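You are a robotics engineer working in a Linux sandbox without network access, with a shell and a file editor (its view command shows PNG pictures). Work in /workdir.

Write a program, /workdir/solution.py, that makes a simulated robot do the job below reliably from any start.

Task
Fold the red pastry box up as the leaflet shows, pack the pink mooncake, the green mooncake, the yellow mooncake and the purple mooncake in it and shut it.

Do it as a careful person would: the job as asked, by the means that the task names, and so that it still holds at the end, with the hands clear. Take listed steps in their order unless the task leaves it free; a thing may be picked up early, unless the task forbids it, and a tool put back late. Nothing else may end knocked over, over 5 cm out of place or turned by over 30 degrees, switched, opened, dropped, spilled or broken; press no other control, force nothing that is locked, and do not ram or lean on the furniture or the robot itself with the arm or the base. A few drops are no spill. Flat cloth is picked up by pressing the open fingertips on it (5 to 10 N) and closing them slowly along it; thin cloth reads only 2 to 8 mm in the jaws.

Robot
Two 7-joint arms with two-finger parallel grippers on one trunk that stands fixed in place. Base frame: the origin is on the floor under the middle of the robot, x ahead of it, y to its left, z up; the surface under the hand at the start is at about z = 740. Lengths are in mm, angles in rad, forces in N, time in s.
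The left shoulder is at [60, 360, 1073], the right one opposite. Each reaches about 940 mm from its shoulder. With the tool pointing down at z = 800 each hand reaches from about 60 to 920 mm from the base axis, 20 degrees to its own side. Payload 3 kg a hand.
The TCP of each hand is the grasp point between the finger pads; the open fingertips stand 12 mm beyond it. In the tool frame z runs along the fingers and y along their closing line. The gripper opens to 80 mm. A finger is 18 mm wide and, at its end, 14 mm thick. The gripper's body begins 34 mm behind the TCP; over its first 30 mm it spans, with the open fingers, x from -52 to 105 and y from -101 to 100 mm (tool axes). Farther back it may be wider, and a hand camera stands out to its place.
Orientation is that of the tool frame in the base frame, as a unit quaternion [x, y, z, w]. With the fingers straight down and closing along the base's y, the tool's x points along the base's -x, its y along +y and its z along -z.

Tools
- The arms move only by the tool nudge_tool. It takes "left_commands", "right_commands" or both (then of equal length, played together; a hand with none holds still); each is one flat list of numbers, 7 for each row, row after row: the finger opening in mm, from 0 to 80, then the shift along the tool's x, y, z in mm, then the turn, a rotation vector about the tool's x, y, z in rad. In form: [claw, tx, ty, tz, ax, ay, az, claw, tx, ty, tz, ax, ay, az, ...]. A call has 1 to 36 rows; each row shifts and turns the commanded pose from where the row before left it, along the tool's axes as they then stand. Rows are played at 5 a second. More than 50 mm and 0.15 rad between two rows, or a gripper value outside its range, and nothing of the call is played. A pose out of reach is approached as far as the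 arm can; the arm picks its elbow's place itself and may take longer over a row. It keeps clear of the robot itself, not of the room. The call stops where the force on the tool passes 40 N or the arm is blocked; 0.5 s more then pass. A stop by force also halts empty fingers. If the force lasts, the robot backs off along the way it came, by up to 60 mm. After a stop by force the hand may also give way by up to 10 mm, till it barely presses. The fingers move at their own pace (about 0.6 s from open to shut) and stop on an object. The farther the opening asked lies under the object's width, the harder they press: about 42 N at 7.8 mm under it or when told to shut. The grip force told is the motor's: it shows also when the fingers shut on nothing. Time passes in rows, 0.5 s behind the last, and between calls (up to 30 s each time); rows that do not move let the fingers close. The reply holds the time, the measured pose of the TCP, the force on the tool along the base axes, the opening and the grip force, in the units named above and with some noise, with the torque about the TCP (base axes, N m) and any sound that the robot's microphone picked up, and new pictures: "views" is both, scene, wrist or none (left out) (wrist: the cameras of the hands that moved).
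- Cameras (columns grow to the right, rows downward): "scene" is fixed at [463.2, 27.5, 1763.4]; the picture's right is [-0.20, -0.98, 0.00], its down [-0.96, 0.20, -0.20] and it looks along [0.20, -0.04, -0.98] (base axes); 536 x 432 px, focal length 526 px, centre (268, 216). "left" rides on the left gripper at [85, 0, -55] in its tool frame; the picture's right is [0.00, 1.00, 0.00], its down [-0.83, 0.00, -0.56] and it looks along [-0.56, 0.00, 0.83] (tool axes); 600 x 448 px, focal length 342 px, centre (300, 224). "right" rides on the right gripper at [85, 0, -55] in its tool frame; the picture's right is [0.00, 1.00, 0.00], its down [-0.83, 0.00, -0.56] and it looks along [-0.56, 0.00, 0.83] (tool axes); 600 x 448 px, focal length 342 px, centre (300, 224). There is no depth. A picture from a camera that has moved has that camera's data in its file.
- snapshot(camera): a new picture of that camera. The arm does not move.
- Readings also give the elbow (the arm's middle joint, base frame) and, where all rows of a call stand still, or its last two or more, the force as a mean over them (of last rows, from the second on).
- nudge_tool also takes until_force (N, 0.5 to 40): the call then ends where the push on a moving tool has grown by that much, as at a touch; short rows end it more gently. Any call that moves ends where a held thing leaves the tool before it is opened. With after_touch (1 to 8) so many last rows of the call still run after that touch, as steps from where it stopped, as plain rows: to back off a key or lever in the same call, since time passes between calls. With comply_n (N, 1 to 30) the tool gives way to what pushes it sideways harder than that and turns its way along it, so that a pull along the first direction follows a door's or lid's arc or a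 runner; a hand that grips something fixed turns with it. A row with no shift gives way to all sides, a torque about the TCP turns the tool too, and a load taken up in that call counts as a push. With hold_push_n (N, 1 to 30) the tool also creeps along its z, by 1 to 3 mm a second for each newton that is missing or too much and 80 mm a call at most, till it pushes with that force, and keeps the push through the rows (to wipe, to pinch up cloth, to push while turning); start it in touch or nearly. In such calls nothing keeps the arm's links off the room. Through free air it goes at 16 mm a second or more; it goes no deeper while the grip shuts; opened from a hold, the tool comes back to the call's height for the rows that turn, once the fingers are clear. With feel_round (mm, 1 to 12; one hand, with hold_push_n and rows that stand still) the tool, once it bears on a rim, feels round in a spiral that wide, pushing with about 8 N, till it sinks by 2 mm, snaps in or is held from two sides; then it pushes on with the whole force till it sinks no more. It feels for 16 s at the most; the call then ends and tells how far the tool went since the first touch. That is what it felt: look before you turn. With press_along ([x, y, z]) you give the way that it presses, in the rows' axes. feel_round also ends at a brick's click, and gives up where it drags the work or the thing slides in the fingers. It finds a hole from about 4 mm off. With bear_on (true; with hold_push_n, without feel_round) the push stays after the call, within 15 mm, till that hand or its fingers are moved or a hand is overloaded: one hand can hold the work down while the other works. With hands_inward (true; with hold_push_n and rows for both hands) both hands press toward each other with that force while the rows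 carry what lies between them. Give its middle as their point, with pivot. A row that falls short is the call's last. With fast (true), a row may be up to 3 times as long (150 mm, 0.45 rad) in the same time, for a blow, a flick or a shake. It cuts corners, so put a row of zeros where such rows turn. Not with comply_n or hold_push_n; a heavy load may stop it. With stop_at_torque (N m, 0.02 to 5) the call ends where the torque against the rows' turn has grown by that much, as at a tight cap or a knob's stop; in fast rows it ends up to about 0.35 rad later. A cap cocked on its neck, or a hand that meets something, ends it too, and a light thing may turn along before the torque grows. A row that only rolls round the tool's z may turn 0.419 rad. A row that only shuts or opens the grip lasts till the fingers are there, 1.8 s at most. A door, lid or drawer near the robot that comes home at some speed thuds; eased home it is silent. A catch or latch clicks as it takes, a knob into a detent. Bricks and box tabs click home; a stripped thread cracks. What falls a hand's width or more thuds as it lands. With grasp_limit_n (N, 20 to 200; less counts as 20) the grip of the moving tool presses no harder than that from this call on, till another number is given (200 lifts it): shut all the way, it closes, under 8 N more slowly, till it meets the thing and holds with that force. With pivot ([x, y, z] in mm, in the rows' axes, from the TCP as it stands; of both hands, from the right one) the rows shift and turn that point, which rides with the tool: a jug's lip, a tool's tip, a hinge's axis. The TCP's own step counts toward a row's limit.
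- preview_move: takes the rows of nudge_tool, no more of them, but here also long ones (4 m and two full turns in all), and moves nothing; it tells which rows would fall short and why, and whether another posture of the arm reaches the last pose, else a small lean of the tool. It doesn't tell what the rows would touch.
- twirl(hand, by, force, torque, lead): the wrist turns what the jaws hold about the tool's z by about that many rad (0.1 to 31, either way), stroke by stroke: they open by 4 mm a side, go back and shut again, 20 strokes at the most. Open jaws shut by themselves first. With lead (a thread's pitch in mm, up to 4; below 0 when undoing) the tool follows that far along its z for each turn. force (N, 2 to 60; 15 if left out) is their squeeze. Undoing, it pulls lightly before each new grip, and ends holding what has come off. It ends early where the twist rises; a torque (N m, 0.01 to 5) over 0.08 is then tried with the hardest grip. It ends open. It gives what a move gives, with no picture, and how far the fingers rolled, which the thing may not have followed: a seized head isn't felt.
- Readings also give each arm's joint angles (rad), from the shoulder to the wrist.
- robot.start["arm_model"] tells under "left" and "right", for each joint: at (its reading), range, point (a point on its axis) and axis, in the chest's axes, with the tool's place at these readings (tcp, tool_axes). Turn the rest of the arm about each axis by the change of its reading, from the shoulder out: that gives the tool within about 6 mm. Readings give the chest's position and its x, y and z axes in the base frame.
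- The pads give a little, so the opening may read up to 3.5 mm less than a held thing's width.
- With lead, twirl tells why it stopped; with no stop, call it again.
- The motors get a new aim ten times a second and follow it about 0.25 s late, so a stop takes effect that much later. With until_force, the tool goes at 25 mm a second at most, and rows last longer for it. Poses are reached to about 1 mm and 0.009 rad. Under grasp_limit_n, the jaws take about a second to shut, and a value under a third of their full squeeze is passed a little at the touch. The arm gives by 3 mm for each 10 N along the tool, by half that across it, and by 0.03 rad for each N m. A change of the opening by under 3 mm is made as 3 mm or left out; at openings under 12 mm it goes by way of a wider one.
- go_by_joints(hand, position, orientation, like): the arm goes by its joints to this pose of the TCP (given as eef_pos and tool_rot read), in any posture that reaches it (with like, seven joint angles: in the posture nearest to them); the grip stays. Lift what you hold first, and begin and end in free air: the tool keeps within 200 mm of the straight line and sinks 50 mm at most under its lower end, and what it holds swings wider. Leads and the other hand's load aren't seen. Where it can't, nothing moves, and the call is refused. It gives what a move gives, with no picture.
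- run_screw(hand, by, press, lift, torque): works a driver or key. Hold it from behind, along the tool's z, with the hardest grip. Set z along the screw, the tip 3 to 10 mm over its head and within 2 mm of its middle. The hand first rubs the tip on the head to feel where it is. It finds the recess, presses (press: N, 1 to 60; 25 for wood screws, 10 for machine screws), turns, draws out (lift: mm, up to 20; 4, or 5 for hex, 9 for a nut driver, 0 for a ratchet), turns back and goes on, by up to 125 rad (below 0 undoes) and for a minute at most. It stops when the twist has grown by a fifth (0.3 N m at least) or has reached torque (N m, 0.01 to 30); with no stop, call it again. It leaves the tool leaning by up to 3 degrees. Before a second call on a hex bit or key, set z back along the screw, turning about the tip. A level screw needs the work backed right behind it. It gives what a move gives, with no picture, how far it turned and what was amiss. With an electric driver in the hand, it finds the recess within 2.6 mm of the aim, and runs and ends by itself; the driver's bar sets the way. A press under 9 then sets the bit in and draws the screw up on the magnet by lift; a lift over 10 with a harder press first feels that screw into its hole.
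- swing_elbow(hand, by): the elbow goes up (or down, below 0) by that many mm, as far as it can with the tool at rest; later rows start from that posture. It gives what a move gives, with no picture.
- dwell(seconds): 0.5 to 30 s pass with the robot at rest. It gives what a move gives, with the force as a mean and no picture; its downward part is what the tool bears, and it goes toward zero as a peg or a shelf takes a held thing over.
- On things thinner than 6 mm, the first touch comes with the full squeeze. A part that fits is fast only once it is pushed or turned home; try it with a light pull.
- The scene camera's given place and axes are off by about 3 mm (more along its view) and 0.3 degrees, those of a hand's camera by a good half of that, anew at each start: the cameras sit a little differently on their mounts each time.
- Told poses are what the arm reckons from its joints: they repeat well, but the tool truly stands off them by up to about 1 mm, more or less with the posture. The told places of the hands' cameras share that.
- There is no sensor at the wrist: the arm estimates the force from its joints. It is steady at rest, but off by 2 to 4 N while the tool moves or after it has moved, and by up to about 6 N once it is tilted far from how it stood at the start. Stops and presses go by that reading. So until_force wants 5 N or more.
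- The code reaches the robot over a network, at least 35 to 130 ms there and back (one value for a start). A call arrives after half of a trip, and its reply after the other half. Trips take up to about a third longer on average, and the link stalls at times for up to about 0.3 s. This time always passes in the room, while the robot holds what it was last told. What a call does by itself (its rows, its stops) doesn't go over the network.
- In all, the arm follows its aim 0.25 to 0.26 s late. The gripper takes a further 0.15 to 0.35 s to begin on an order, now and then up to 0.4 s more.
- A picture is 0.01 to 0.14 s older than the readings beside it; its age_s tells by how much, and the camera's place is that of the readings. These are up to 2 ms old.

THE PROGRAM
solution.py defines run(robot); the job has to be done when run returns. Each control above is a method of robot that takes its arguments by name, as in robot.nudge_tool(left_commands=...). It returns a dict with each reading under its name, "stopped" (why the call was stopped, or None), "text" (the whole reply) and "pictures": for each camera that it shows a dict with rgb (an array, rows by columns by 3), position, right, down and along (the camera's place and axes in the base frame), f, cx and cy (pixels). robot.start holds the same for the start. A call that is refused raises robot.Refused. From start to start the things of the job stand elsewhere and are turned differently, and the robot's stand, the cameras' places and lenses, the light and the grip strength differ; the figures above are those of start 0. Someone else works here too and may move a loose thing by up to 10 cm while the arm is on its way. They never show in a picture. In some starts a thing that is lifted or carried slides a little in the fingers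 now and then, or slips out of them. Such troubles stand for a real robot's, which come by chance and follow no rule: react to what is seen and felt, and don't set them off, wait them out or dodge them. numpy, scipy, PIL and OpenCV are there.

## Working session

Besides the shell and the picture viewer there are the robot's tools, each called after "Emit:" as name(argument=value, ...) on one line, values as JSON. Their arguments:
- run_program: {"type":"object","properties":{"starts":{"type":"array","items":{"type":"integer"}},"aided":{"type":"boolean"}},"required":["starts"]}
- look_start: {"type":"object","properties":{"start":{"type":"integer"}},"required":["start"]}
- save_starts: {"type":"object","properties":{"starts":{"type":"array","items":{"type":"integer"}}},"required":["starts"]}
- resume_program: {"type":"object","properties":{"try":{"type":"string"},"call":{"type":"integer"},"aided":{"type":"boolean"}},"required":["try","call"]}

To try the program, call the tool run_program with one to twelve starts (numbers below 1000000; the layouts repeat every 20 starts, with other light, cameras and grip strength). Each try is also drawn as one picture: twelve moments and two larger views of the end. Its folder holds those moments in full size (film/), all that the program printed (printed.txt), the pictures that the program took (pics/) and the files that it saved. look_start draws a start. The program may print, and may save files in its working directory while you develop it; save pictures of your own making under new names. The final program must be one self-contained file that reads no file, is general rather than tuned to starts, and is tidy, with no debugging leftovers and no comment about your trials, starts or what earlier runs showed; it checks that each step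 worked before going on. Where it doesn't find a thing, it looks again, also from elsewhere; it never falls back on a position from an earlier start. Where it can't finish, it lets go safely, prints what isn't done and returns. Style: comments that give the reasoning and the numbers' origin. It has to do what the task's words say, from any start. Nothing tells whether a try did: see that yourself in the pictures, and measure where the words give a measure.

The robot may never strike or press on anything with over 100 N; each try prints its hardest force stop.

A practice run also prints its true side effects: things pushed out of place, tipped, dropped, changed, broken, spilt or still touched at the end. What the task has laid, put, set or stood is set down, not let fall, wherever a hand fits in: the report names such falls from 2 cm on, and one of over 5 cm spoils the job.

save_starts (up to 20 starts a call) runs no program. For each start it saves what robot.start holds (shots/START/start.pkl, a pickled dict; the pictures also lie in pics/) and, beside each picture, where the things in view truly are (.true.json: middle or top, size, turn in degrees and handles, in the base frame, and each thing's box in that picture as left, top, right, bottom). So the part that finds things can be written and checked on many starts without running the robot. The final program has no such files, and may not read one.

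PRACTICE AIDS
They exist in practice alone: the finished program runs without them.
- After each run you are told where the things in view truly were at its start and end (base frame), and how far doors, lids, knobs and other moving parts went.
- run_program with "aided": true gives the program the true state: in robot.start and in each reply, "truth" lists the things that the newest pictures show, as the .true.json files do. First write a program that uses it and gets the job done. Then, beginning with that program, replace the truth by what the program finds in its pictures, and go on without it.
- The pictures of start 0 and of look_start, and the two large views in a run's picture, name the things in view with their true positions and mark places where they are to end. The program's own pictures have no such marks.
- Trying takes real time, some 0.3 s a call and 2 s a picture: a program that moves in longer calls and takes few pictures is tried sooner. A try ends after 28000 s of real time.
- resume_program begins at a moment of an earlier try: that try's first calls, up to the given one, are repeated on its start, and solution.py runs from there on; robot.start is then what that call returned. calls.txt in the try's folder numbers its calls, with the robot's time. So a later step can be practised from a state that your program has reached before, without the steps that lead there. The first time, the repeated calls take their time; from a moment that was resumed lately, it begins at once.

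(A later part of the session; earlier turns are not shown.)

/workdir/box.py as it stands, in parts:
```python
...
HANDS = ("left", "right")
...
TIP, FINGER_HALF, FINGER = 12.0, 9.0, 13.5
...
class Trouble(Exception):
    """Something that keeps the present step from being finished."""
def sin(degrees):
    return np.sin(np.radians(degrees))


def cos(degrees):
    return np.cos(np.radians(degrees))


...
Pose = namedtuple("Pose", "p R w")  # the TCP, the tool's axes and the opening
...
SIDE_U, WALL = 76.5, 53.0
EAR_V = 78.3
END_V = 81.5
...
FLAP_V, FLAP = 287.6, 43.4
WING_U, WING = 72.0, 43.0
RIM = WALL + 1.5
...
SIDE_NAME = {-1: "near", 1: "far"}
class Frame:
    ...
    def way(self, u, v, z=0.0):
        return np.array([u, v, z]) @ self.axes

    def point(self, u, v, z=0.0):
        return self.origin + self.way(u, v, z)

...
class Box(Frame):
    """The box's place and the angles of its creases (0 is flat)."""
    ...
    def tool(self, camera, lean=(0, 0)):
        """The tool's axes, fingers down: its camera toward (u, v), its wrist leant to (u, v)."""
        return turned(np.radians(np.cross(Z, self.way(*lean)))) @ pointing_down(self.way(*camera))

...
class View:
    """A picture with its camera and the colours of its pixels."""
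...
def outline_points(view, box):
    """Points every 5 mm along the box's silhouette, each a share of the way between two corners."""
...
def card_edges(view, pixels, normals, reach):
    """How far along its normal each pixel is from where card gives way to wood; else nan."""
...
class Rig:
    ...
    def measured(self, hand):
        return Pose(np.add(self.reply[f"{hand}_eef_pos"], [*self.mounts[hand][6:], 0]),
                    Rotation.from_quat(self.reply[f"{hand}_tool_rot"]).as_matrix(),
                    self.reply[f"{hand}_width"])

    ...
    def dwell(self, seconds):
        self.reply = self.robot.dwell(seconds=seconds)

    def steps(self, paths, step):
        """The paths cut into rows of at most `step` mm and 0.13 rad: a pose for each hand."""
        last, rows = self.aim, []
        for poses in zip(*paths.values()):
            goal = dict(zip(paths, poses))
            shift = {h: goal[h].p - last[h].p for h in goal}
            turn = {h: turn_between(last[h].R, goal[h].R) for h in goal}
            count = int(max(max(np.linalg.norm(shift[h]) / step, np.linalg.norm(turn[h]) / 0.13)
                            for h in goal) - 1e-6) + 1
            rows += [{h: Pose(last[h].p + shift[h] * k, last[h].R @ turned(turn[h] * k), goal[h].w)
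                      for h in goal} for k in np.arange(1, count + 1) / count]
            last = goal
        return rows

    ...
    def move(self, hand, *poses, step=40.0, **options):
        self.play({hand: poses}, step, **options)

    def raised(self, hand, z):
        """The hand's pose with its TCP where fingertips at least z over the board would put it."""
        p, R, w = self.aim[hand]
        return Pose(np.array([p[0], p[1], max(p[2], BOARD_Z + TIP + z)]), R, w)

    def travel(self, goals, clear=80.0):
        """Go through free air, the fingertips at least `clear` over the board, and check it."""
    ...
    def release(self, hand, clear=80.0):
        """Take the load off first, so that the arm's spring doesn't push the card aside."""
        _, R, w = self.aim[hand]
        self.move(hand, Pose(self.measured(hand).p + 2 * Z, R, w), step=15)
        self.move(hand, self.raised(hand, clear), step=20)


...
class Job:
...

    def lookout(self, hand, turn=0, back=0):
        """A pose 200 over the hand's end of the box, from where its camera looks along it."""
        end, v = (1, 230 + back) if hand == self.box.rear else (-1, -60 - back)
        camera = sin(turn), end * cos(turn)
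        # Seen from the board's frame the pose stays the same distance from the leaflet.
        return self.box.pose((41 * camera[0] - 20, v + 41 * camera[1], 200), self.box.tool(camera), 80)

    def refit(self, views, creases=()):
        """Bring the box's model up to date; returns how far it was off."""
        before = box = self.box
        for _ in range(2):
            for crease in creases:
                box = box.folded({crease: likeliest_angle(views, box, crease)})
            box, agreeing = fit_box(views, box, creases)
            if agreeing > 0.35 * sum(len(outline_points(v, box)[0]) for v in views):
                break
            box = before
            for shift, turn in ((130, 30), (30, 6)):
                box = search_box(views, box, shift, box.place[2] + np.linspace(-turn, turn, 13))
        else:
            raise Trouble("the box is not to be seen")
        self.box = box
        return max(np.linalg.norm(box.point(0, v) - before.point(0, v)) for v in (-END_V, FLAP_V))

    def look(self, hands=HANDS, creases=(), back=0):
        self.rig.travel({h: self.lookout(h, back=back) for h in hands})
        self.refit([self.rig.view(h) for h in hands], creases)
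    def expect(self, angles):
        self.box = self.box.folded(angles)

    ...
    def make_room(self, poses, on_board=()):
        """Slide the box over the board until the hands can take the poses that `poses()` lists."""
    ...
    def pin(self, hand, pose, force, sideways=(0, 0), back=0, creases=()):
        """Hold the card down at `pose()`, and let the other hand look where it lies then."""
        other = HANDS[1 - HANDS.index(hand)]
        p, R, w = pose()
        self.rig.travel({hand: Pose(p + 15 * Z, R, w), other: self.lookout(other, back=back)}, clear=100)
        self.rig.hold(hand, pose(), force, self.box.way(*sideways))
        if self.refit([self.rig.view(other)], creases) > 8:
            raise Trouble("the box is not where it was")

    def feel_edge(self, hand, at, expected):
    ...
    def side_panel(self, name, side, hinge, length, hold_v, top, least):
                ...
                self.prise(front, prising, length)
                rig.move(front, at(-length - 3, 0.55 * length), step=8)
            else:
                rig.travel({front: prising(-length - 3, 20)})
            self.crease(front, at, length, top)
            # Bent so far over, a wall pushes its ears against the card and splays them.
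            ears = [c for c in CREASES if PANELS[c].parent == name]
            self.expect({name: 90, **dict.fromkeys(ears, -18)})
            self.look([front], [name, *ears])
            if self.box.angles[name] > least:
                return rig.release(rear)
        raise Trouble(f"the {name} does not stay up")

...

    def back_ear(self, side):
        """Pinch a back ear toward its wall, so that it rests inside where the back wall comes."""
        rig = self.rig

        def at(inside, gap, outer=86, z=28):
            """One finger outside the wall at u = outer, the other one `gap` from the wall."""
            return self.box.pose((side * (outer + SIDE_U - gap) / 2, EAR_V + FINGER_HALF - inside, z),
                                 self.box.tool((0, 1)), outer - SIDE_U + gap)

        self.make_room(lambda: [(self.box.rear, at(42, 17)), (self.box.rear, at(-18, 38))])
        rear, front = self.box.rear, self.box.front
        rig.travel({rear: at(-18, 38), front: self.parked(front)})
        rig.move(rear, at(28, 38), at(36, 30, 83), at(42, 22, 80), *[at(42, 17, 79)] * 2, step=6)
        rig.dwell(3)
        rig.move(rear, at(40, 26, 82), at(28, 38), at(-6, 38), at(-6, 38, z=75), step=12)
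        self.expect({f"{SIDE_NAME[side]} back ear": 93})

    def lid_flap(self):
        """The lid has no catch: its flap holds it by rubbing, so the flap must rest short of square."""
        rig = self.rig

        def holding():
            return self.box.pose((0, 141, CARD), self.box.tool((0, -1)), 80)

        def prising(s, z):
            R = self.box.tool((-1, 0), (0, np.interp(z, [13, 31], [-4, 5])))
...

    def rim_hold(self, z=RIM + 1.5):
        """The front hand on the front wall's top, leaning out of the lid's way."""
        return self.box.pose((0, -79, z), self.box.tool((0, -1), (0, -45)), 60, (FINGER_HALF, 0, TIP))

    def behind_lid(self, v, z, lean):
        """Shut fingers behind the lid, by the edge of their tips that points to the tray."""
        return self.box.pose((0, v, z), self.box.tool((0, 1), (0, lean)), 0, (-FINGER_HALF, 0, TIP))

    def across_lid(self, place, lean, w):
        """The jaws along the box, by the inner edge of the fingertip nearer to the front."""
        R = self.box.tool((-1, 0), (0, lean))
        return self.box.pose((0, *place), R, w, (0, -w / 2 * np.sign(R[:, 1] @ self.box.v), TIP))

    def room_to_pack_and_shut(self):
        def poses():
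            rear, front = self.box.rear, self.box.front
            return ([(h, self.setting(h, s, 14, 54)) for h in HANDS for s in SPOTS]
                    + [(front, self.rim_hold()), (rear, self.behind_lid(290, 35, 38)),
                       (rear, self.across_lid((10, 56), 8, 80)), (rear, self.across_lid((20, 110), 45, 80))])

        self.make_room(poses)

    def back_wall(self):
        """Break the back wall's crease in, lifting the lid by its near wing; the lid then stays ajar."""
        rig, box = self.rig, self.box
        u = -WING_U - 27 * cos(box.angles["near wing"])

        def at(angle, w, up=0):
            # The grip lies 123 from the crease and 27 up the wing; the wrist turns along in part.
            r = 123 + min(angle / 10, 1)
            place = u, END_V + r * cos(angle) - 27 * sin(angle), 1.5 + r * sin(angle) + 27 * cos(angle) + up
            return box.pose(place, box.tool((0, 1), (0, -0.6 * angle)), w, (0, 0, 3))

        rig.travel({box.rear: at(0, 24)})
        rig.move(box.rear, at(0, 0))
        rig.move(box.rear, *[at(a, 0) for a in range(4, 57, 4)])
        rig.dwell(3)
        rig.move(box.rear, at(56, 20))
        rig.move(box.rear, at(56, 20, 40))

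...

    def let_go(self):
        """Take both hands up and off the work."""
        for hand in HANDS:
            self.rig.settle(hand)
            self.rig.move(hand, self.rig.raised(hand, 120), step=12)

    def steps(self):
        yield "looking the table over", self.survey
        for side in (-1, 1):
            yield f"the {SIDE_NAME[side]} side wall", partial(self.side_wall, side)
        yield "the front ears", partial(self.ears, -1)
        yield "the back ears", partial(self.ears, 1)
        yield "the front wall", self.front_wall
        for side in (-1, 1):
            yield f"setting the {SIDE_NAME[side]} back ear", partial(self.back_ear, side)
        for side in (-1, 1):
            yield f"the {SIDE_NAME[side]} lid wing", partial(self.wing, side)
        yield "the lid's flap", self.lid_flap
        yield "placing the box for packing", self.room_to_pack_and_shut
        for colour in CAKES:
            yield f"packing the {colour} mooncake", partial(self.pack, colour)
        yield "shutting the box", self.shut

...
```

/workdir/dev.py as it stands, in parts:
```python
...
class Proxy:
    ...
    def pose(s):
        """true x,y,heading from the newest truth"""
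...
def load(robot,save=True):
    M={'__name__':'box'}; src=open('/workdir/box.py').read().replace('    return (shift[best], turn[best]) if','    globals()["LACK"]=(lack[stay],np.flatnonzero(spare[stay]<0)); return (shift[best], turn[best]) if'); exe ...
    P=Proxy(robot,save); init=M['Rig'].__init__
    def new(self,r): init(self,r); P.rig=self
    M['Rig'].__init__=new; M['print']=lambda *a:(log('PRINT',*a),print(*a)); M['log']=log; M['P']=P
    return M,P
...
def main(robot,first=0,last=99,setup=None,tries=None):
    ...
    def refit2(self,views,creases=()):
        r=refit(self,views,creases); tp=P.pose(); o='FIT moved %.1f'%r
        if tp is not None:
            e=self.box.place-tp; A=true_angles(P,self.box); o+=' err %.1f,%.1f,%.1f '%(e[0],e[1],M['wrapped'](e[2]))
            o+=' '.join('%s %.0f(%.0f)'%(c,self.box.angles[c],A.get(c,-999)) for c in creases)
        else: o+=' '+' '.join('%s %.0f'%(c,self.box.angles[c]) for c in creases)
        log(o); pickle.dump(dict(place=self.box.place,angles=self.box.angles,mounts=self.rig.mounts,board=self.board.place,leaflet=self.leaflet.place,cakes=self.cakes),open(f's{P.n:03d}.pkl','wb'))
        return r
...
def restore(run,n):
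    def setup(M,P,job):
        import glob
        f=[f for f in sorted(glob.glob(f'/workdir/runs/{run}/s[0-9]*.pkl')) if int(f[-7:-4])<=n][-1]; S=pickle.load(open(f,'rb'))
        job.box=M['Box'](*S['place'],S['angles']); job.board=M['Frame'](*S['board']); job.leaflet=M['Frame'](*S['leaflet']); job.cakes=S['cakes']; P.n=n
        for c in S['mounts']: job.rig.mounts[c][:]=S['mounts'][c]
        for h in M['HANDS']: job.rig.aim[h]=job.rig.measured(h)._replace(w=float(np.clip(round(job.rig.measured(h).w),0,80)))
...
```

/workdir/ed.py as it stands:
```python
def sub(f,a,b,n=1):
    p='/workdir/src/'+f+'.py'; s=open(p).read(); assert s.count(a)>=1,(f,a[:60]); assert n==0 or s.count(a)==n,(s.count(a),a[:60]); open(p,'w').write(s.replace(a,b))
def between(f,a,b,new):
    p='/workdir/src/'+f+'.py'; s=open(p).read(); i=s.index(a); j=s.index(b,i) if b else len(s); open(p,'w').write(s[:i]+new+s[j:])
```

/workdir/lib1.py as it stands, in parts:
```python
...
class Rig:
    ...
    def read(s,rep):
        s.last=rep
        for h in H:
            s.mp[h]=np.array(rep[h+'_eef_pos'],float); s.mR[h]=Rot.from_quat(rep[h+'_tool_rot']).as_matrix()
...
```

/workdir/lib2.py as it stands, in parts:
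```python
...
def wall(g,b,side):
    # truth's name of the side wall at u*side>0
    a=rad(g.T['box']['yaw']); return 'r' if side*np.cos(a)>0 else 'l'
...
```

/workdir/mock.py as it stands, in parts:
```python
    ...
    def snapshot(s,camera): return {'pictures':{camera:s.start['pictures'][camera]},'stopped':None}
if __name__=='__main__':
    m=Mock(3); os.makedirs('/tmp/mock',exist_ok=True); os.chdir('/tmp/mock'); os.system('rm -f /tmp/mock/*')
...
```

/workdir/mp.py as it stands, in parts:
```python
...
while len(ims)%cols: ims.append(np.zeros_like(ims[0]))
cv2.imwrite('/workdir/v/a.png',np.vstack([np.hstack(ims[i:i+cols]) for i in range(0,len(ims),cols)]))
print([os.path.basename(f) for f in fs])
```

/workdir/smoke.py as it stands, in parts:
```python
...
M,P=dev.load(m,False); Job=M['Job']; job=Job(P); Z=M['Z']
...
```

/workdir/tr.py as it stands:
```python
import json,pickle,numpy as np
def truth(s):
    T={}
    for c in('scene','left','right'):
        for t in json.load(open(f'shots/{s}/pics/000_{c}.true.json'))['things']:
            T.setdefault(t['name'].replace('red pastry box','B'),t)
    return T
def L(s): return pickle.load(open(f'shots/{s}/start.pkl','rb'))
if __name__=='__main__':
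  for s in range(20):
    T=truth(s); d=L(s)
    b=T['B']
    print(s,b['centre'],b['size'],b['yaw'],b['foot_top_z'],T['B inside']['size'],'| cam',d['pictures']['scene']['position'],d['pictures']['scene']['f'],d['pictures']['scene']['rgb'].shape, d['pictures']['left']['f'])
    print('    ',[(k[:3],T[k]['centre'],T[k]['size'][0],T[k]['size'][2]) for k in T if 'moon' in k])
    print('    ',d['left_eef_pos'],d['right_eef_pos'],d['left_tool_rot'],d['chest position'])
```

```bash
cd /workdir && ls runs/057_start3/pics | tr '\n' ' '; cat tv.py | head -50
```

```text
119_left.json 119_left.png 120_right.json 120_right.png 126_right.json 126_right.png 135_right.json 135_right.png 145_right.json 145_right.png 150_left.json 150_left.png 151_right.json 151_right.png 155_left.json 155_left.png 177_left.json 177_left.png 178_right.json 178_right.png 180_left.json 180_left.png 181_right.json 181_right.png 188_left.json 188_left.png 189_right.json 189_right.png 196_left.json 196_left.png 197_right.json 197_right.png 203_left.json 203_left.png 217_left.json 217_left.png 221_left.json 221_left.png 222_right.json 222_right.png 228_left.json 228_left.png 243_left.json 243_left.png 247_left.json 247_left.png 248_right.json 248_right.png 254_right.json 254_right.png 261_left.json 261_left.png 262_right.json 262_right.png 267_right.json 267_right.png 271_scene.json 271_scene.png import time,sys
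from tr import *
from outl import pose
exec(open('src/a_model.py').read()+open('src/b_vision.py').read())
np.set_printoptions(precision=1,suppress=True,linewidth=200)
for s in range(20):
    d=L(s); T=truth(s); x,y,a=pose(T); t0=time.time()
    V=[View(c,d['pictures'][c],np.zeros(6)) for c in ('scene','left','right')]
    b=search_box(V,Box(580,50,90),300,range(0,360,4)); t1=time.time()
    o=f'{s} coarse {b.place[:2]-(x,y)} {wrapped(b.place[2]-a-90):.1f} |'
    for vs in ([V[0]],[V[1]],[V[2]],V[1:]):
        f,n=fit_box(vs,b); o+=f' {f.place[:2]-(x,y)} {wrapped(f.place[2]-a-90):.1f} n{n}'
    f,n=fit_box(V,b,calibrate=True); o+=f' | {f.place[:2]-(x,y)} {wrapped(f.place[2]-a-90):.1f} n{n}'
    bd=find_board(V,f); o+=f' bd{f.local(bd.origin)[:2]} {bd.place[2]-f.place[2]:.1f} t{t1-t0:.1f},{time.time()-t1:.1f}'
    print(o)
```

```bash
cd /workdir && cat > ov.py <<'E'
# overlay: ov.py run n1 n2 ... (call numbers of snapshots); draws the model as fitted next
import sys,glob,pickle,cv2,numpy as np
exec(open('/workdir/box.py').read())
def state(d,n):
    fs=sorted(glob.glob(d+'/s[0-9]*.pkl')); f=[f for f in fs if int(f[-7:-4])>=n] or fs[-1:]
    return pickle.load(open(f[0],'rb'))
def getview(d,n,S=None):
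    S=S or state(d,n); V=pickle.load(open(f'{d}/v{n:03d}.pkl','rb')); return View(V['cam'],V['pic'],S['mounts'][V['cam']].copy()),V,S
def draw(view,V,box,tag,k=1.0):
    im=cv2.resize(np.ascontiguousarray(V['pic']['rgb'][...,::-1]),None,fx=2,fy=2,interpolation=cv2.INTER_CUBIC)
    if box is not None:
        e,s,nm,px=outline_points(view,box)
        off=card_edges(view,px,nm,3) if len(px) else []
        for p,o in zip(px,off): cv2.circle(im,tuple(np.int32(p*2+.5)),2,(0,255,0) if abs(o)<1.5 else (255,0,0),-1)
    if V['cam']!='scene': im=im[::-1,::-1].copy()
    im=cv2.resize(im,(int(600*k),int(448*k)),interpolation=cv2.INTER_AREA); cv2.putText(im,tag,(5,18),0,.6,(255,255,0),2); return im
if __name__=='__main__':
    import os
    d=sorted(glob.glob(f'/workdir/runs/{sys.argv[1]}*'))[-1]; ims=[]; k=float(os.environ.get('K',.9)); cols=int(os.environ.get('C',2))
    for n in map(int,sys.argv[2:]):
        view,V,S=getview(d,n); ims.append(draw(view,V,None if os.environ.get('RAW') else Box(*S['place'],S['angles']),f"{n} {V['cam']}",k))
    cols=min(cols,len(ims))
    while len(ims)%cols: ims.append(ims[0]*0)
    cv2.imwrite('/workdir/v/a.png',np.vstack([np.hstack(ims[i:i+cols]) for i in range(0,len(ims),cols)]))
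E
python3 ov.py 057 182 206 216 211
```

```text
(no output)
```

View /workdir/v/a.png

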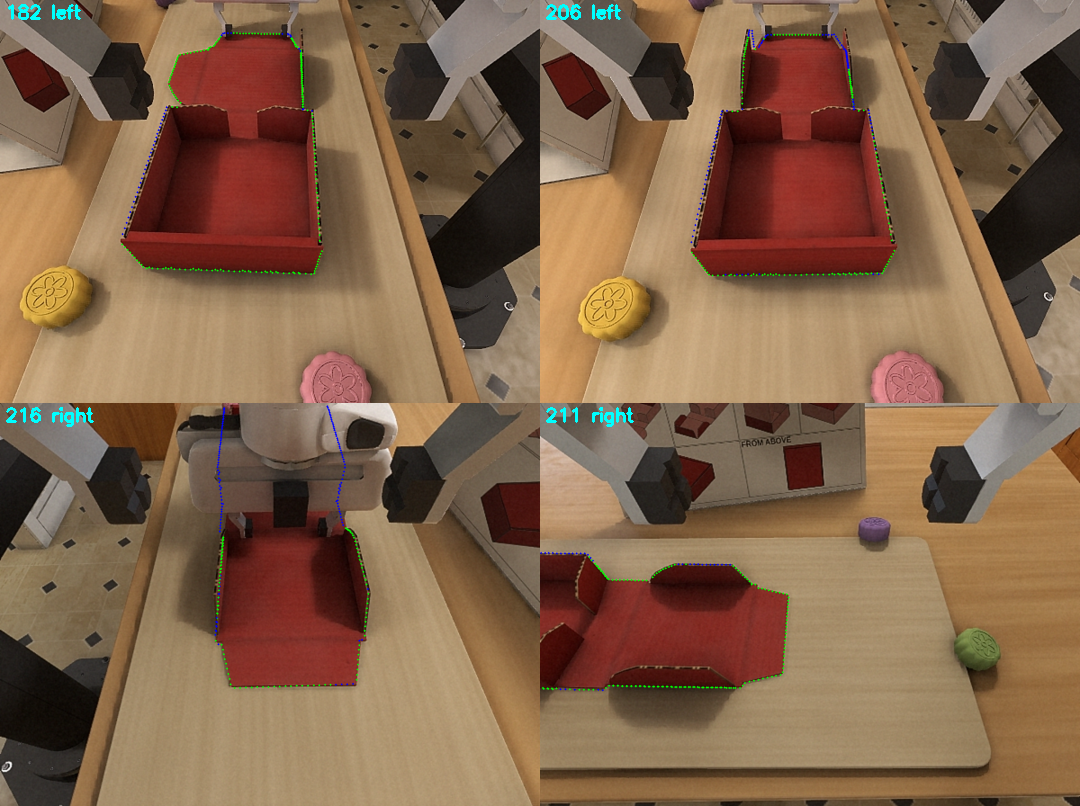

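```bash
cd /workdir && cat > /tmp/e.py <<'E'
import sys; sys.path.insert(0,'/workdir')
from ed import *
between('e_job','    def lookout(','    def refit(','''    def lookout(self, hand, turn=0, back=0, u=-20):
        """A pose 200 over the hand's end of the box, from where its camera looks along it."""
        end, v = (1, 230 + back) if hand == self.box.rear else (-1, -60 - back)
        camera = sin(turn), end * cos(turn)
        return self.box.pose((u + 41 * camera[0], v + 41 * camera[1], 200), self.box.tool(camera), 80)

''')
sub('e_job','''        """Bring the box's model up to date; returns how far it was off."""''','''        """Bring the box's model up to date."""''')
sub('e_job','''        self.box = box
        return max(np.linalg.norm(box.point(0, v) - before.point(0, v)) for v in (-END_V, FLAP_V))

    def look(self, hands=HANDS, creases=(), back=0):
        self.rig.travel({h: self.lookout(h, back=back) for h in hands})''','''        self.box = box

    def look(self, hands=HANDS, creases=(), **where):
        self.rig.travel({h: self.lookout(h, **where) for h in hands})''')
sub('e_job','''        if self.refit([self.rig.view(other)], creases) > 8:
''','''        self.refit([self.rig.view(other)], creases)
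        if np.linalg.norm(pose().p - p) > 8:
''')
sub('e_job','''            self.look([front], [name, *ears])''','''            # Edge-on the panel would not show, so it is looked at from across the box.
            self.look([front], [name, *ears], u=-40 * side)''')
between('e_job','    def back_ear(self, side):','    def lid_flap','''    def rim_hold(self, z=RIM + 1.5):
        """The front hand on the front wall's top, leaning out of the other hand's and the lid's way."""
        return self.box.pose((0, -79, z), self.box.tool((0, -1), (0, -45)), 60, (FINGER_HALF, 0, TIP))

    def set_back_ears(self):
        """Pinch each back ear toward its wall, so that it rests inside where the back wall comes."""
        rig = self.rig

        def at(side, inside, gap, outer=86, z=28):
            """One finger outside the wall at u = outer, the other one `gap` from the wall."""
            return self.box.pose((side * (outer + SIDE_U - gap) / 2, EAR_V + FINGER_HALF - inside, z),
                                 self.box.tool((0, 1)), outer - SIDE_U + gap)

        self.make_room(lambda: [(self.box.front, self.rim_hold())] + [
            (self.box.rear, at(side, *how)) for side in (-1, 1) for how in ((42, 17), (-18, 38))])
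        rear, front = self.box.rear, self.box.front
        self.pin(front, self.rim_hold, 22)
        for side in (-1, 1):
            by = partial(at, side)
            rig.travel({rear: by(-18, 38)})
            rig.move(rear, by(28, 38), by(36, 30, 83), by(42, 22, 80), *[by(42, 17, 79)] * 2, step=6)
            rig.dwell(3)
            rig.move(rear, by(40, 26, 82), by(28, 38), by(-6, 38), by(-6, 38, z=75), step=12)
            self.expect({f"{SIDE_NAME[side]} back ear": 93})
        # The ears now show red on red; had they not given way, the box would have slid instead.
        before = self.box.origin
        self.look([rear])
        rig.release(front)
        if np.linalg.norm(self.box.origin - before) > 12:
            raise Trouble("the box slid away")

''')
between('f_pack','    def rim_hold(','    def behind_lid','')
sub('f_pack','''        for side in (-1, 1):
            yield f"setting the {SIDE_NAME[side]} back ear", partial(self.back_ear, side)
''','''        yield "setting the back ears", self.set_back_ears
''')
sub('f_pack','''        u = -WING_U - 27 * cos(box.angles["near wing"])
''','')
sub('f_pack','''            place = u, END_V + r * cos(angle) - 27 * sin(angle), 1.5 + r * sin(angle) + 27 * cos(angle) + up
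''','''            place = (2 - WING_U, END_V + r * cos(angle) - 27 * sin(angle),
                     1.5 + r * sin(angle) + 27 * cos(angle) + up)
''')
between('f_pack','    def let_go(','    def steps(','''    def let_go(self):
        """Take both hands up and off the work; jaws that pinch card open first."""
        rig = self.rig
        for hand in HANDS:
            now = rig.measured(hand)
            w = 24 if 1.5 < now.w < 20 else rig.aim[hand].w
            rig.move(hand, *[Pose(now.p + Z, rig.aim[hand].R, w)] * 4, step=10)
            rig.move(hand, rig.raised(hand, 120), step=12)

''')
E
python3 /tmp/e.py && ./mk && python3 - <<'E'
s=open('/workdir/dev.py').read()
s=s.replace("r=refit(self,views,creases); tp=P.pose(); o='FIT moved %.1f'%r","b0=self.box; r=refit(self,views,creases); tp=P.pose(); o='FIT moved %.1f'%np.linalg.norm(b0.origin-self.box.origin)")
open('/workdir/dev.py','w').write(s)
E
python3 smoke.py 3 | tail -12
cat > solution.py <<'E'
import sys; sys.path.insert(0,'/workdir')
import dev
def run(robot):
    dev.main(robot,6,setup=dev.restore('057_start3',147))
E
```

```text
Traceback (most recent call last):
  File "/workdir/smoke.py", line 33, in <module>
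    worst[:]=0,0; step()
                  ~~~~^^
  File "/workdir/box.py", line 1246, in pack
    raise Trouble(f"the {colour} mooncake is not in the box")
box.Trouble: the pink mooncake is not in the box
```

```bash
cd /workdir && cat smoke.py; sed -n 50,58p runs/057_start3/calls.txt | cut -c1-100; head -3 runs/057_start3/calls.txt | cut -c1-100; tail -3 runs/057_start3/calls.txt | cut -c1-100
```

```text
# runs every step's code on the mock, with sensing stubbed, to catch plain errors
import os,sys,numpy as np,time
from mock import Mock
from tr import *
from outl import pose
import dev
n=int(sys.argv[1]); m=Mock(n); T=truth(n); x,y,a=pose(T); os.makedirs('/tmp/mock',exist_ok=True); os.chdir('/tmp/mock'); os.system('rm -f /tmp/mock/*')
M,P=dev.load(m,False); Job=M['Job']; job=Job(P); Z=M['Z']
V=[job.rig.view(c) for c in ('scene','left','right')]
job.box=M['Box'](x,y,a+90); job.board=M['find_board'](V,job.box); job.leaflet=M['find_leaflet'](V,job.board)
job.cakes={c:np.array(T[c+' mooncake']['centre']) for c in M['CAKES'] if c+' mooncake' in T}
job.cakes.setdefault('green',np.array([500,-350,760.]))
Job.refit=lambda s,v,c=():0; Job.note_cakes=lambda s,v:s.cakes; Job.sighting=lambda s,v,c:s.cakes[c]; Job.check_held=lambda s,h,c:None
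M['Rig'].view=lambda s,c:None; M['Rig'].force=lambda s,h:Z*20

Job.feel_edge=lambda s,h,at,e:(s.rig.travel({h:at(e-6,6)}),(0,0))[1]
plan=M['plan_place']; out=[]
def plan2(*a):
    t=time.time(); r=plan(*a)
    if r: out.append('%s:%.0f,%.0f,%.0f'%(cur,r[0].real,r[0].imag,np.degrees(r[1])))
    if M.get('LACK') and not r and M['LACK'][0]>1: out.append('%s LACK %.0f %s'%(cur,*M['LACK']))
    return r
M['plan_place']=plan2
give=M['Rig'].give; M['Rig'].give=lambda s,h: give(s,h)+(2*job.box.v if cur==16 else 0)
play=M['Rig'].play; worst=[0,0]
def play2(s,paths,*a,**k):
    for h,ps in paths.items():
        for p in ps: worst[0]=max(worst[0],M['stretch'](h,p.p,p.R[:,2])); worst[1]=max(worst[1],abs(M['twist'](h,p)))
    play(s,paths,*a,**k); s.heard+='click'
    if cur>=12 and cur<16 and ps[-1].w==54: job.cakes[M['CAKES'][cur-12]]=ps[-1].p*[1,1,0]+763*Z
M['Rig'].play=play2
for cur,(name,step) in list(enumerate(job.steps()))[1:]:
    worst[:]=0,0; step()
    if worst[0]>695 or worst[1]>159: out.append('%s!%.0f,%.0f'%(cur,*worst))
print(n,P.n,' '.join(out))
50 89.7 s snapshot
51 93.1 s nudge_tool
52 94.7 s nudge_tool
53 96.6 s nudge_tool
54 97.6 s nudge_tool
55 98.5 s nudge_tool
56 99.5 s nudge_tool
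57 103.2 s nudge_tool
58 104.8 s nudge_tool
1 2.6 s nudge_tool
2 2.6 s snapshot
3 2.7 s snapshot
230 473.9 s nudge_tool
231 474.6 s nudge_tool
232 474.7 s snapshot
```

```bash
cd /workdir && sed -i 's/cur==16/name=="shutting the box"/; s/if cur>=12 and cur<16 and ps\[-1\].w==54: job.cakes\[M\[.CAKES.\]\[cur-12\]\]/if name.startswith("packing") and ps[-1].w==54: job.cakes[name.split()[2]]/' smoke.py && python3 smoke.py 3 | tail -12
```

```text
3 267 8:-8,-10,0 8!696,74
```

Emit:
resume_program(try="057_start3", call=147, aided=true)

```text
start 3: the program ran to its end; ended at 747 s after 250 calls; force stops 0; side effects: none; picture: runs/058_start3/film.png
truly, at the start (base frame, mm): red pastry box middle [587.0, 116.0, 750.0], turned 180.0 degrees; pink mooncake middle [513.0, 362.0, 760.0], turned 149.0 degrees; red pastry box inside top [587.0, 114.0, 752.0], turned 180.0 degrees; green mooncake middle [546.0, -371.0, 757.0], turned -61.0 degrees; yellow mooncake middle [737.0, 293.0, 760.0], turned -5.0 degrees; purple mooncake middle [748.0, -278.0, 759.0], turned -95.0 degrees; red pastry box lid flap middle [585.0, -194.0, 750.0], turned to 0.0 degrees (shut 90.0, open 0.0); red pastry box right lid wing middle [493.0, -98.0, 750.0], turned to 0.0 degrees (shut 90.0, open 0.0); red pastry box lid middle [585.0, -95.0, 750.0], turned to 0.0 degrees (shut 90.0, open 0.0); red pastry box left lid wing middle [678.0, -99.0, 750.0], turned to 0.0 degrees (shut 90.0, open 0.0); red pastry box right back ear middle [483.0, 9.0, 750.0], turned to 0.0 degrees (shut 90.0, open 0.0); red pastry box back wall middle [586.0, 8.0, 750.0], turned to -0.0 degrees (shut 90.0, open 0.0); red pastry box right front ear middle [484.0, 224.0, 750.0], turned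 to -0.0 degrees (shut 90.0, open 0.0); maple pastry board middle [586.0, 22.0, 744.0], turned -90.0 degrees; red pastry box inner wall middle [588.0, 283.0, 750.0], turned to 0.0 degrees (shut 90.0, open 0.0); red pastry box wall top middle [588.0, 254.0, 750.0], turned to 0.0 degrees (shut 90.0, open 0.0)
truly, at the end (base frame, mm): red pastry box middle [582.0, 122.0, 750.0], turned 179.0 degrees; red pastry box wall top middle [583.0, 200.0, 804.0], turned to 90.1 degrees (shut 90.0, open 0.0); red pastry box lid flap middle [583.0, 192.0, 780.0], turned to 86.9 degrees (shut 90.0, open 0.0); red pastry box front wall middle [583.0, 204.0, 777.0], turned to 89.5 degrees (shut 90.0, open 0.0); red pastry box inner wall middle [583.0, 197.0, 777.0], turned to 89.1 degrees (shut 90.0, open 0.0); red pastry box lid middle [582.0, 115.0, 803.0], turned to 92.9 degrees (shut 90.0, open 0.0); red pastry box right lid wing middle [510.0, 119.0, 782.0], turned to 90.2 degrees (shut 90.0, open 0.0); red pastry box right side middle [506.0, 123.0, 777.0], turned to 90.7 degrees (shut 90.0, open 0.0); red pastry box left lid wing middle [653.0, 117.0, 782.0], turned to 94.0 degrees (shut 90.0, open 0.0); red pastry box left side middle [658.0, 121.0, 777.0], turned to 90.9 degrees (shut 90.0, open 0.0); red pastry box back wall middle [581.0, 39.0, 777.0], turned to 87.7 degrees (shut 90.0, open 0.0); maple pastry board middle [587.0, 22.0, 744.0], turned -90.0 degrees; pastry box leaflet middle [934.0, -58.0, 873.0], turned -80.0 degrees
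truly, parts that move: red pastry box lid flap turns from 90 (shut) to 0 (open) degrees: 0 at the start, -0.1 to 131.3 on the way, 86.9 at the end; red pastry box right lid wing turns from 90 (shut) to 0 (open) degrees: 0 at the start, 0 to 161.9 on the way, 90.2 at the end; red pastry box lid turns from 90 (shut) to 0 (open) degrees: 0 at the start, -4.7 to 92.9 on the way, 92.9 at the end; red pastry box left lid wing turns from 90 (shut) to 0 (open) degrees: 0 at the start, 0 to 160.7 on the way, 94 at the end; red pastry box right back ear turns from 90 (shut) to 0 (open) degrees: 0 at the start, -21.9 to 159.6 on the way, 90 at the end; red pastry box back wall turns from 90 (shut) to 0 (open) degrees: -0 at the start, -2.3 to 90.6 on the way, 87.7 at the end; red pastry box right front ear turns from 90 (shut) to 0 (open) degrees: -0 at the start, -0 to 97.7 on the way, 89.6 at the end; red pastry box inner wall turns from 90 (shut) to 0 (open) degrees: 0 at the start, 0 to 109.9 on the way, 89.1 at the end
```

```bash
cd /workdir && cut -c1-150 runs/058_start3/log.txt | awk '/STEP 9/,0' | grep -v "t0 \(left\|right\) | $" | head -150; G="FIT|PRINT|STEP" ./lg | head -24
```

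```text
STEP 9 the lid's flap call 237
238 travel<overview:601 t496 l e1,-1,0 F1,1,-1 r e0,0,0 F1,-1,1 | 
FIT moved 1.1 err -1.2,0.0,0.2 
PLAN None lack 0.0 []
241 travel<pin:601 t502 l e1,0,-1 F0,0,-2 r e0,1,-1 F2,0,1 | 
242 hold<pin:613 t503 l e0,-1,0 F0,0,-1 | 
243 hold<pin:616 t504 l e1,-2,6 F0,2,11 | 
244 hold<pin:618 t505 l e1,-1,12 F-6,8,25 | 
FIT moved 1.9 err 0.7,0.0,-0.1 
246 travel<feel_edge:601 t510 (l e2,-1,12 F-4,5,24 r e-1,0,0 F0,-2,1 | 
247 feel_edge<prise:904 t511 (l e2,-2,12 F-3,5,23 r e0,1,2 F-1,1,5 | 
248 feel_edge<prise:912 t513 (l e2,-2,12 F-3,5,23 r e0,-4,0 F0,-11,5 | 
249 prise<lid_flap:922 t517 (l e2,-1,12 F-2,6,24 r e1,-3,1 F0,-8,6 | FL=48
250 lid_flap:1141 t518 (l e2,-1,12 F-3,6,24 r e0,2,0 F0,2,2 | FL=20
251 travel<lid_flap:601 t522 (l e2,-2,12 F-2,4,23 r e0,1,0 F2,-1,0 | 
252 crease<lid_flap:932 t524 (l e2,-1,12 F-1,4,23 r e0,-3,0 F-3,-10,5 | FL=33
253 crease<lid_flap:934 t526 (l e3,-1,12 F-1,4,23 r e0,0,0 F3,-2,0 | FL=131
254 dwell<crease:539 t530 (l e3,-1,12 F-1,4,23 | 
255 crease<lid_flap:936 t533 (l e3,-2,12 F-1,3,23 r e0,1,-1 F-1,1,2 | FL=74
256 travel<look:601 t535 (l e3,-2,12 F0,3,23 r e0,1,-1 F0,2,0 | 
FIT moved 1.4 err 0.6,-0.1,-0.1 flap 73(74)
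258 release<lid_flap:625 t536 l e0,0,0 F1,1,-1 | 
259 release<lid_flap:626 t538 l e0,0,0 F0,-1,0 | 
STEP 10 placing the box for packing call 259
260 travel<overview:601 t542 l e0,0,-1 F0,1,-2 r e0,1,0 F2,0,-1 | 
FIT moved 2.0 err -1.1,0.8,0.3 
PLAN None lack 0.0 []
STEP 11 packing the pink mooncake call 262
263 travel<overview:601 t546 l e1,0,0 F0,0,-1 r e-1,1,1 F1,0,0 | 
FIT moved 0.0 err -1.1,0.7,0.2 
266 travel<pick:601 t550 r e0,0,0 F2,0,0 | 
267 travel<pick:601 t553 l e1,-1,0 F0,-1,-1 | 
269 travel<pick:601 t555 l e0,-1,0 F1,0,-1 | 
271 pick<pack:1205 t556 l e0,0,0 F-1,1,-1 | 
272 pick<pack:1209 t557 l e0,0,0 F-1,1,-2 | 
273 pick<pack:1210 t558 l e0,0,0 F-1,1,-2 w44.8/3.2 | 
274 pick<pack:1213 t560 l e0,-1,0 F0,0,-2 w44.8/3.5 | pi=515,360,823,t0
276 travel<pack:601 t564 l e-1,0,0 F0,0,-2 w44.8/3.3 | pi=608,141,824,t0
278 pack:1238 t0 scene | 
FIT moved 1.1 err -1.1,-0.3,0.2 
279 pack:1240 t566 l e0,0,0 F0,0,-2 w44.8/3.1 | pi=609,140,773,t0
280 pack:1241 t567 l e1,0,1 F-2,0,-1 w44.8/3.4 | pi=609,141,763,t0
281 pack:1242 t568 l e1,0,1 F-2,0,0 | 
282 pack:1243 t570 l e0,0,0 F0,0,-2 | 
283 travel<overview:601 t573 l e-1,0,1 F0,1,-1 r e0,1,0 F1,0,1 | 
FIT moved 1.4 err -0.8,1.0,0.3 
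STEP 12 packing the green mooncake call 285
286 travel<overview:601 t576 l e1,0,0 F0,1,-1 r e0,1,0 F2,0,2 | 
FIT moved 0.1 err -0.9,0.9,0.3 
289 travel<pick:601 t579 l e0,-1,0 F1,0,-2 | 
290 travel<pick:601 t584 r e-1,1,-1 F2,1,0 | 
292 travel<pick:601 t586 r e0,1,1 F1,-2,2 | 
294 pick<pack:1205 t587 r e0,1,0 F0,0,1 | 
295 pick<pack:1209 t588 r e0,1,0 F1,0,1 | 
296 pick<pack:1210 t589 r e0,1,0 F1,0,2 w42.9/14.4 stopped in row 1 (right hand)=the held thing left the tool; the commanded pose is now the measured 
297 pick<pack:1213 t590 r e-1,0,0 F1,0,0 w42.9/14.8 | gr=547,-374,824,t14
299 travel<pack:601 t595 r e-1,0,1 F0,2,0 w42.9/14.0 | gr=605,88,824,t15
301 pack:1238 t0 scene | 
FIT moved 2.6 err -3.0,-0.5,0.8 
302 pack:1240 t598 r e0,0,-1 F1,0,2 w42.9/14.3 | gr=605,87,772,t14
303 pack:1241 t599 r e1,2,4 F3,2,6 w42.9/14.9 | gr=605,88,767,t9
304 pack:1242 t600 r e1,2,4 F2,2,1 | gr=606,88,763,t0
305 pack:1243 t602 r e0,0,-1 F1,0,-1 | 
306 travel<overview:601 t606 l e0,-1,0 F0,1,-2 r e1,0,0 F2,1,1 | 
FIT moved 2.5 err -1.1,1.0,0.3 
STEP 13 packing the yellow mooncake call 308
309 travel<overview:601 t608 l e0,0,0 F-1,1,-2 r e0,0,0 F2,1,1 | 
FIT moved 0.2 err -1.3,0.8,0.4 
312 travel<pick:601 t612 r e0,1,0 F3,0,3 | 
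313 travel<pick:601 t616 l e0,-1,-2 F-1,0,-2 | 
315 travel<pick:601 t617 l e1,-1,0 F0,0,0 | 
317 pick<pack:1205 t619 l e1,-1,0 F1,0,-1 | 
318 pick<pack:1209 t620 l e0,-1,0 F0,0,-1 | 
319 pick<pack:1210 t621 l e0,-1,0 F1,0,-1 w42.9/15.3 stopped in row 1 (left hand)=the held thing left the tool; the commanded pose is now the measured
320 pick<pack:1213 t623 l e0,-1,0 F0,1,-2 w42.9/15.3 | ye=737,292,824,t0
322 travel<pack:601 t626 l e0,0,0 F1,1,-1 w42.9/15.5 | ye=553,143,823,t0
324 pack:1238 t0 scene | 
FIT moved 1.6 err -0.6,-0.6,0.2 
325 pack:1240 t628 l e1,-1,0 F-1,0,-1 w42.9/14.9 | ye=555,141,773,t0
326 pack:1241 t629 l e1,-1,0 F-1,0,0 w42.9/14.8 | ye=555,141,763,t0
327 pack:1242 t630 l e1,-1,0 F-1,0,-1 | 
328 pack:1243 t632 l e1,0,0 F1,0,-1 | 
329 travel<overview:601 t635 l e1,-1,0 F1,1,-2 r e0,0,0 F0,0,-1 | 
FIT moved 1.6 err -1.1,0.9,0.3 
STEP 14 packing the purple mooncake call 331
332 travel<overview:601 t638 l e1,-1,0 F1,0,-1 r e0,0,0 F1,1,0 | 
FIT moved 0.2 err -1.3,0.9,0.2 
335 travel<pick:601 t642 l e0,0,-1 F0,1,-1 | 
336 travel<pick:601 t645 r e0,1,0 F1,2,0 | 
338 travel<pick:601 t647 r e0,0,0 F0,0,2 | 
340 pick<pack:1205 t649 r e0,0,0 F2,0,2 | 
341 pick<pack:1209 t650 r e0,0,0 F3,-1,1 | 
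342 pick<pack:1210 t651 r e0,0,0 F4,-1,2 w42.9/15.0 stopped in row 1 (right hand)=the held thing left the tool; the commanded pose is now the measured
343 pick<pack:1213 t652 r e0,1,0 F2,1,0 w42.9/14.9 | pu=752,-277,823,t19
345 travel<pack:601 t657 r e-1,0,-1 F0,0,1 w42.9/14.8 | pu=555,92,822,t19
347 pack:1238 t0 scene | 
FIT moved 2.4 err -0.5,-1.2,0.2 
348 pack:1240 t659 r e0,1,1 F2,0,-1 w42.9/14.8 | pu=556,90,773,t19
349 pack:1241 t660 r e0,1,2 F1,1,5 w43.2/14.7 | pu=557,91,765,t4
350 pack:1242 t661 r e0,0,0 F1,2,2 | pu=557,91,763,t0
351 pack:1243 t663 r e-1,0,1 F-2,2,0 | 
352 travel<overview:601 t667 l e0,0,0 F1,1,-1 r e-2,1,0 F1,0,1 | 
FIT moved 1.9 err -1.2,0.6,0.4 
STEP 15 shutting the box call 354
355 travel<overview:601 t669 l e1,-1,0 F0,0,-2 r e0,1,0 F-1,0,1 | 
FIT moved 0.5 err -1.0,1.1,0.3 
358 travel<pin:601 t674 l e0,0,0 F0,0,0 r e0,1,0 F0,1,-1 | 
359 hold<pin:613 t675 l e0,-1,1 F-1,0,0 | 
360 hold<pin:616 t676 l e2,-1,5 F-1,0,12 | 
361 hold<pin:618 t677 l e2,-1,8 F-3,0,21 | 
FIT moved 2.9 err -0.1,3.8,0.2 
363 travel<back_wall:601 t680 (l e2,-1,8 F-4,0,21 r e0,1,1 F1,-1,1 | 
364 back_wall<shut:1280 t681 (l e3,0,8 F-1,-1,23 r e-1,1,0 F-2,1,3 w3.0/21.0 | rW=90 box=582,118,751,179,t0
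365 back_wall<shut:1281 t684 (l e3,1,8 F-1,1,23 r e-1,-2,-1 F1,-4,1 w3.0/21.4 | LID=-3 box=582,118,753,179,t1 gr=607,90,766,t1 pu=558,92,766,t1
366 dwell<back_wall:539 t688 (l e3,1,8 F-1,2,23 | 
367 back_wall<shut:1283 t689 (l e3,0,8 F-1,1,23 r e-1,1,0 F2,2,2 | BW=16 box=582,118,750,179,t0 gr=607,89,763,t0 pu=558,92,763,t0
368 back_wall<shut:1284 t690 (l e3,0,8 F-1,1,23 r e0,0,0 F3,2,1 | 
369 travel<raise_lid:601 t693 (l e3,0,8 F0,1,22 r e0,0,0 F0,2,0 | 
370 travel<raise_lid:601 t696 (l e3,0,8 F-1,1,23 r e0,1,0 F3,0,-1 | 
371 raise_lid<shut:1292 t696 (l e3,0,8 F-1,0,22 r e0,0,0 F1,0,0 | 
372 raise_lid<shut:1292 t697 (l e3,0,8 F-1,1,23 r e0,1,0 F2,-1,-1 | 
373 raise_lid<shut:1292 t698 (l e3,0,8 F-1,0,23 r e0,0,0 F2,-1,-1 | 
374 raise_lid<shut:1292 t699 (l e3,0,8 F-1,0,23 r e0,0,1 F3,0,0 | 
375 raise_lid<shut:1292 t699 (l e3,0,8 F0,0,22 r e0,0,0 F2,0,1 | 
376 raise_lid<shut:1292 t700 (l e3,0,8 F-1,1,23 r e0,1,1 F2,-3,0 | 
377 raise_lid<shut:1292 t701 (l e3,0,8 F-1,1,22 r e0,-1,1 F3,-6,-1 | 
378 raise_lid<shut:1292 t702 (l e3,0,8 F0,1,22 r e0,-3,1 F2,-12,1 | 
379 raise_lid<shut:1311 t705 (l e3,1,8 F0,0,23 r e0,0,0 F0,-3,1 | LID=11
380 raise_lid<shut:1313 t708 (l e3,1,8 F-1,1,23 r e1,0,1 F1,-4,-1 | LID=50 BW=91
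381 lower_lid<shut:1333 t712 (l e3,1,8 F0,1,23 r e0,1,1 F0,-2,1 | 
382 lower_lid<shut:1334 t714 (l e3,1,8 F0,1,23 r e1,0,1 F-1,-1,1 | rBE=90 lBE=90 LID=53 BW=88
383 lower_lid<shut:1335 t716 (l e3,1,8 F0,1,22 r e1,-1,0 F2,-5,2 | LID=57 BW=90
384 lower_lid<shut:1336 t718 l e0,0,0 F-1,0,-2 | box=582,120,750,179,t0 pi=611,144,763,t0 ye=556,144,763,t0
385 lower_lid<shut:1337 t719 r e2,1,1 F2,-1,2 | LID=69 box=582,122,750,179,t0 gr=607,92,763,t0
386 lower_lid<shut:1339 t723 l e0,-1,0 F-1,3,-1 | FL=106 LID=71
387 lower_lid<shut:1340 t724 l e1,0,1 F-1,2,0 r e2,0,0 F1,0,3 | FL=103 LID=77
388 lower_lid<shut:1342 t726 l e0,-1,0 F0,0,0 | FL=96
389 lower_lid<shut:1343 t729 r e2,1,1 F3,0,5 | FL=88 LID=92 pu=558,95,763,t0
390 dwell<lower_lid:539 t734 | 
391 lower_lid<shut:1345 t736 r e1,0,0 F3,1,1 | BW=88
392 lower_lid<shut:1346 t737 r e0,0,0 F1,0,-1 | 
393 dwell<shut:539 t743 | 
394 travel<look:601 t747 l e1,-1,0 F1,1,-2 r e0,0,0 F0,1,0 | 
FIT moved 1.6 err -0.1,-0.3,-0.2 lid 88(93)
DONE
397  t0 scene | 
/workdir/runs/058_start3/
STEP 6 setting the back ears call 147
FIT moved 1.1 err -1.3,0.8,0.2 
FIT moved 0.6 err -0.8,0.1,0.1 
FIT moved 1.1 err -0.2,-0.0,0.1 
STEP 7 the near lid wing call 167
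FIT moved 1.1 err -1.3,0.3,0.2 
FIT moved 1.6 err 0.2,-0.5,-0.1 
FIT moved 13.2 err -4.3,-0.9,0.8 near wing 9(10)
FIT moved 5.3 err 0.1,-0.5,-0.0 near wing 98(95)
STEP 8 the far lid wing call 202
FIT moved 1.9 err -1.4,0.4,0.1 
FIT moved 5.9 err -1.4,0.2,0.3 
FIT moved 1.9 err 0.3,-0.4,0.0 
FIT moved 5.5 err -0.1,-0.6,0.1 far wing 99(94)
STEP 9 the lid's flap call 237
FIT moved 1.1 err -1.2,0.0,0.2 
FIT moved 1.9 err 0.7,0.0,-0.1 
FIT moved 1.4 err 0.6,-0.1,-0.1 flap 73(74)
STEP 10 placing the box for packing call 259
FIT moved 2.0 err -1.1,0.8,0.3 
STEP 11 packing the pink mooncake call 262
FIT moved 0.0 err -1.1,0.7,0.2 
FIT moved 1.1 err -1.1,-0.3,0.2 
```

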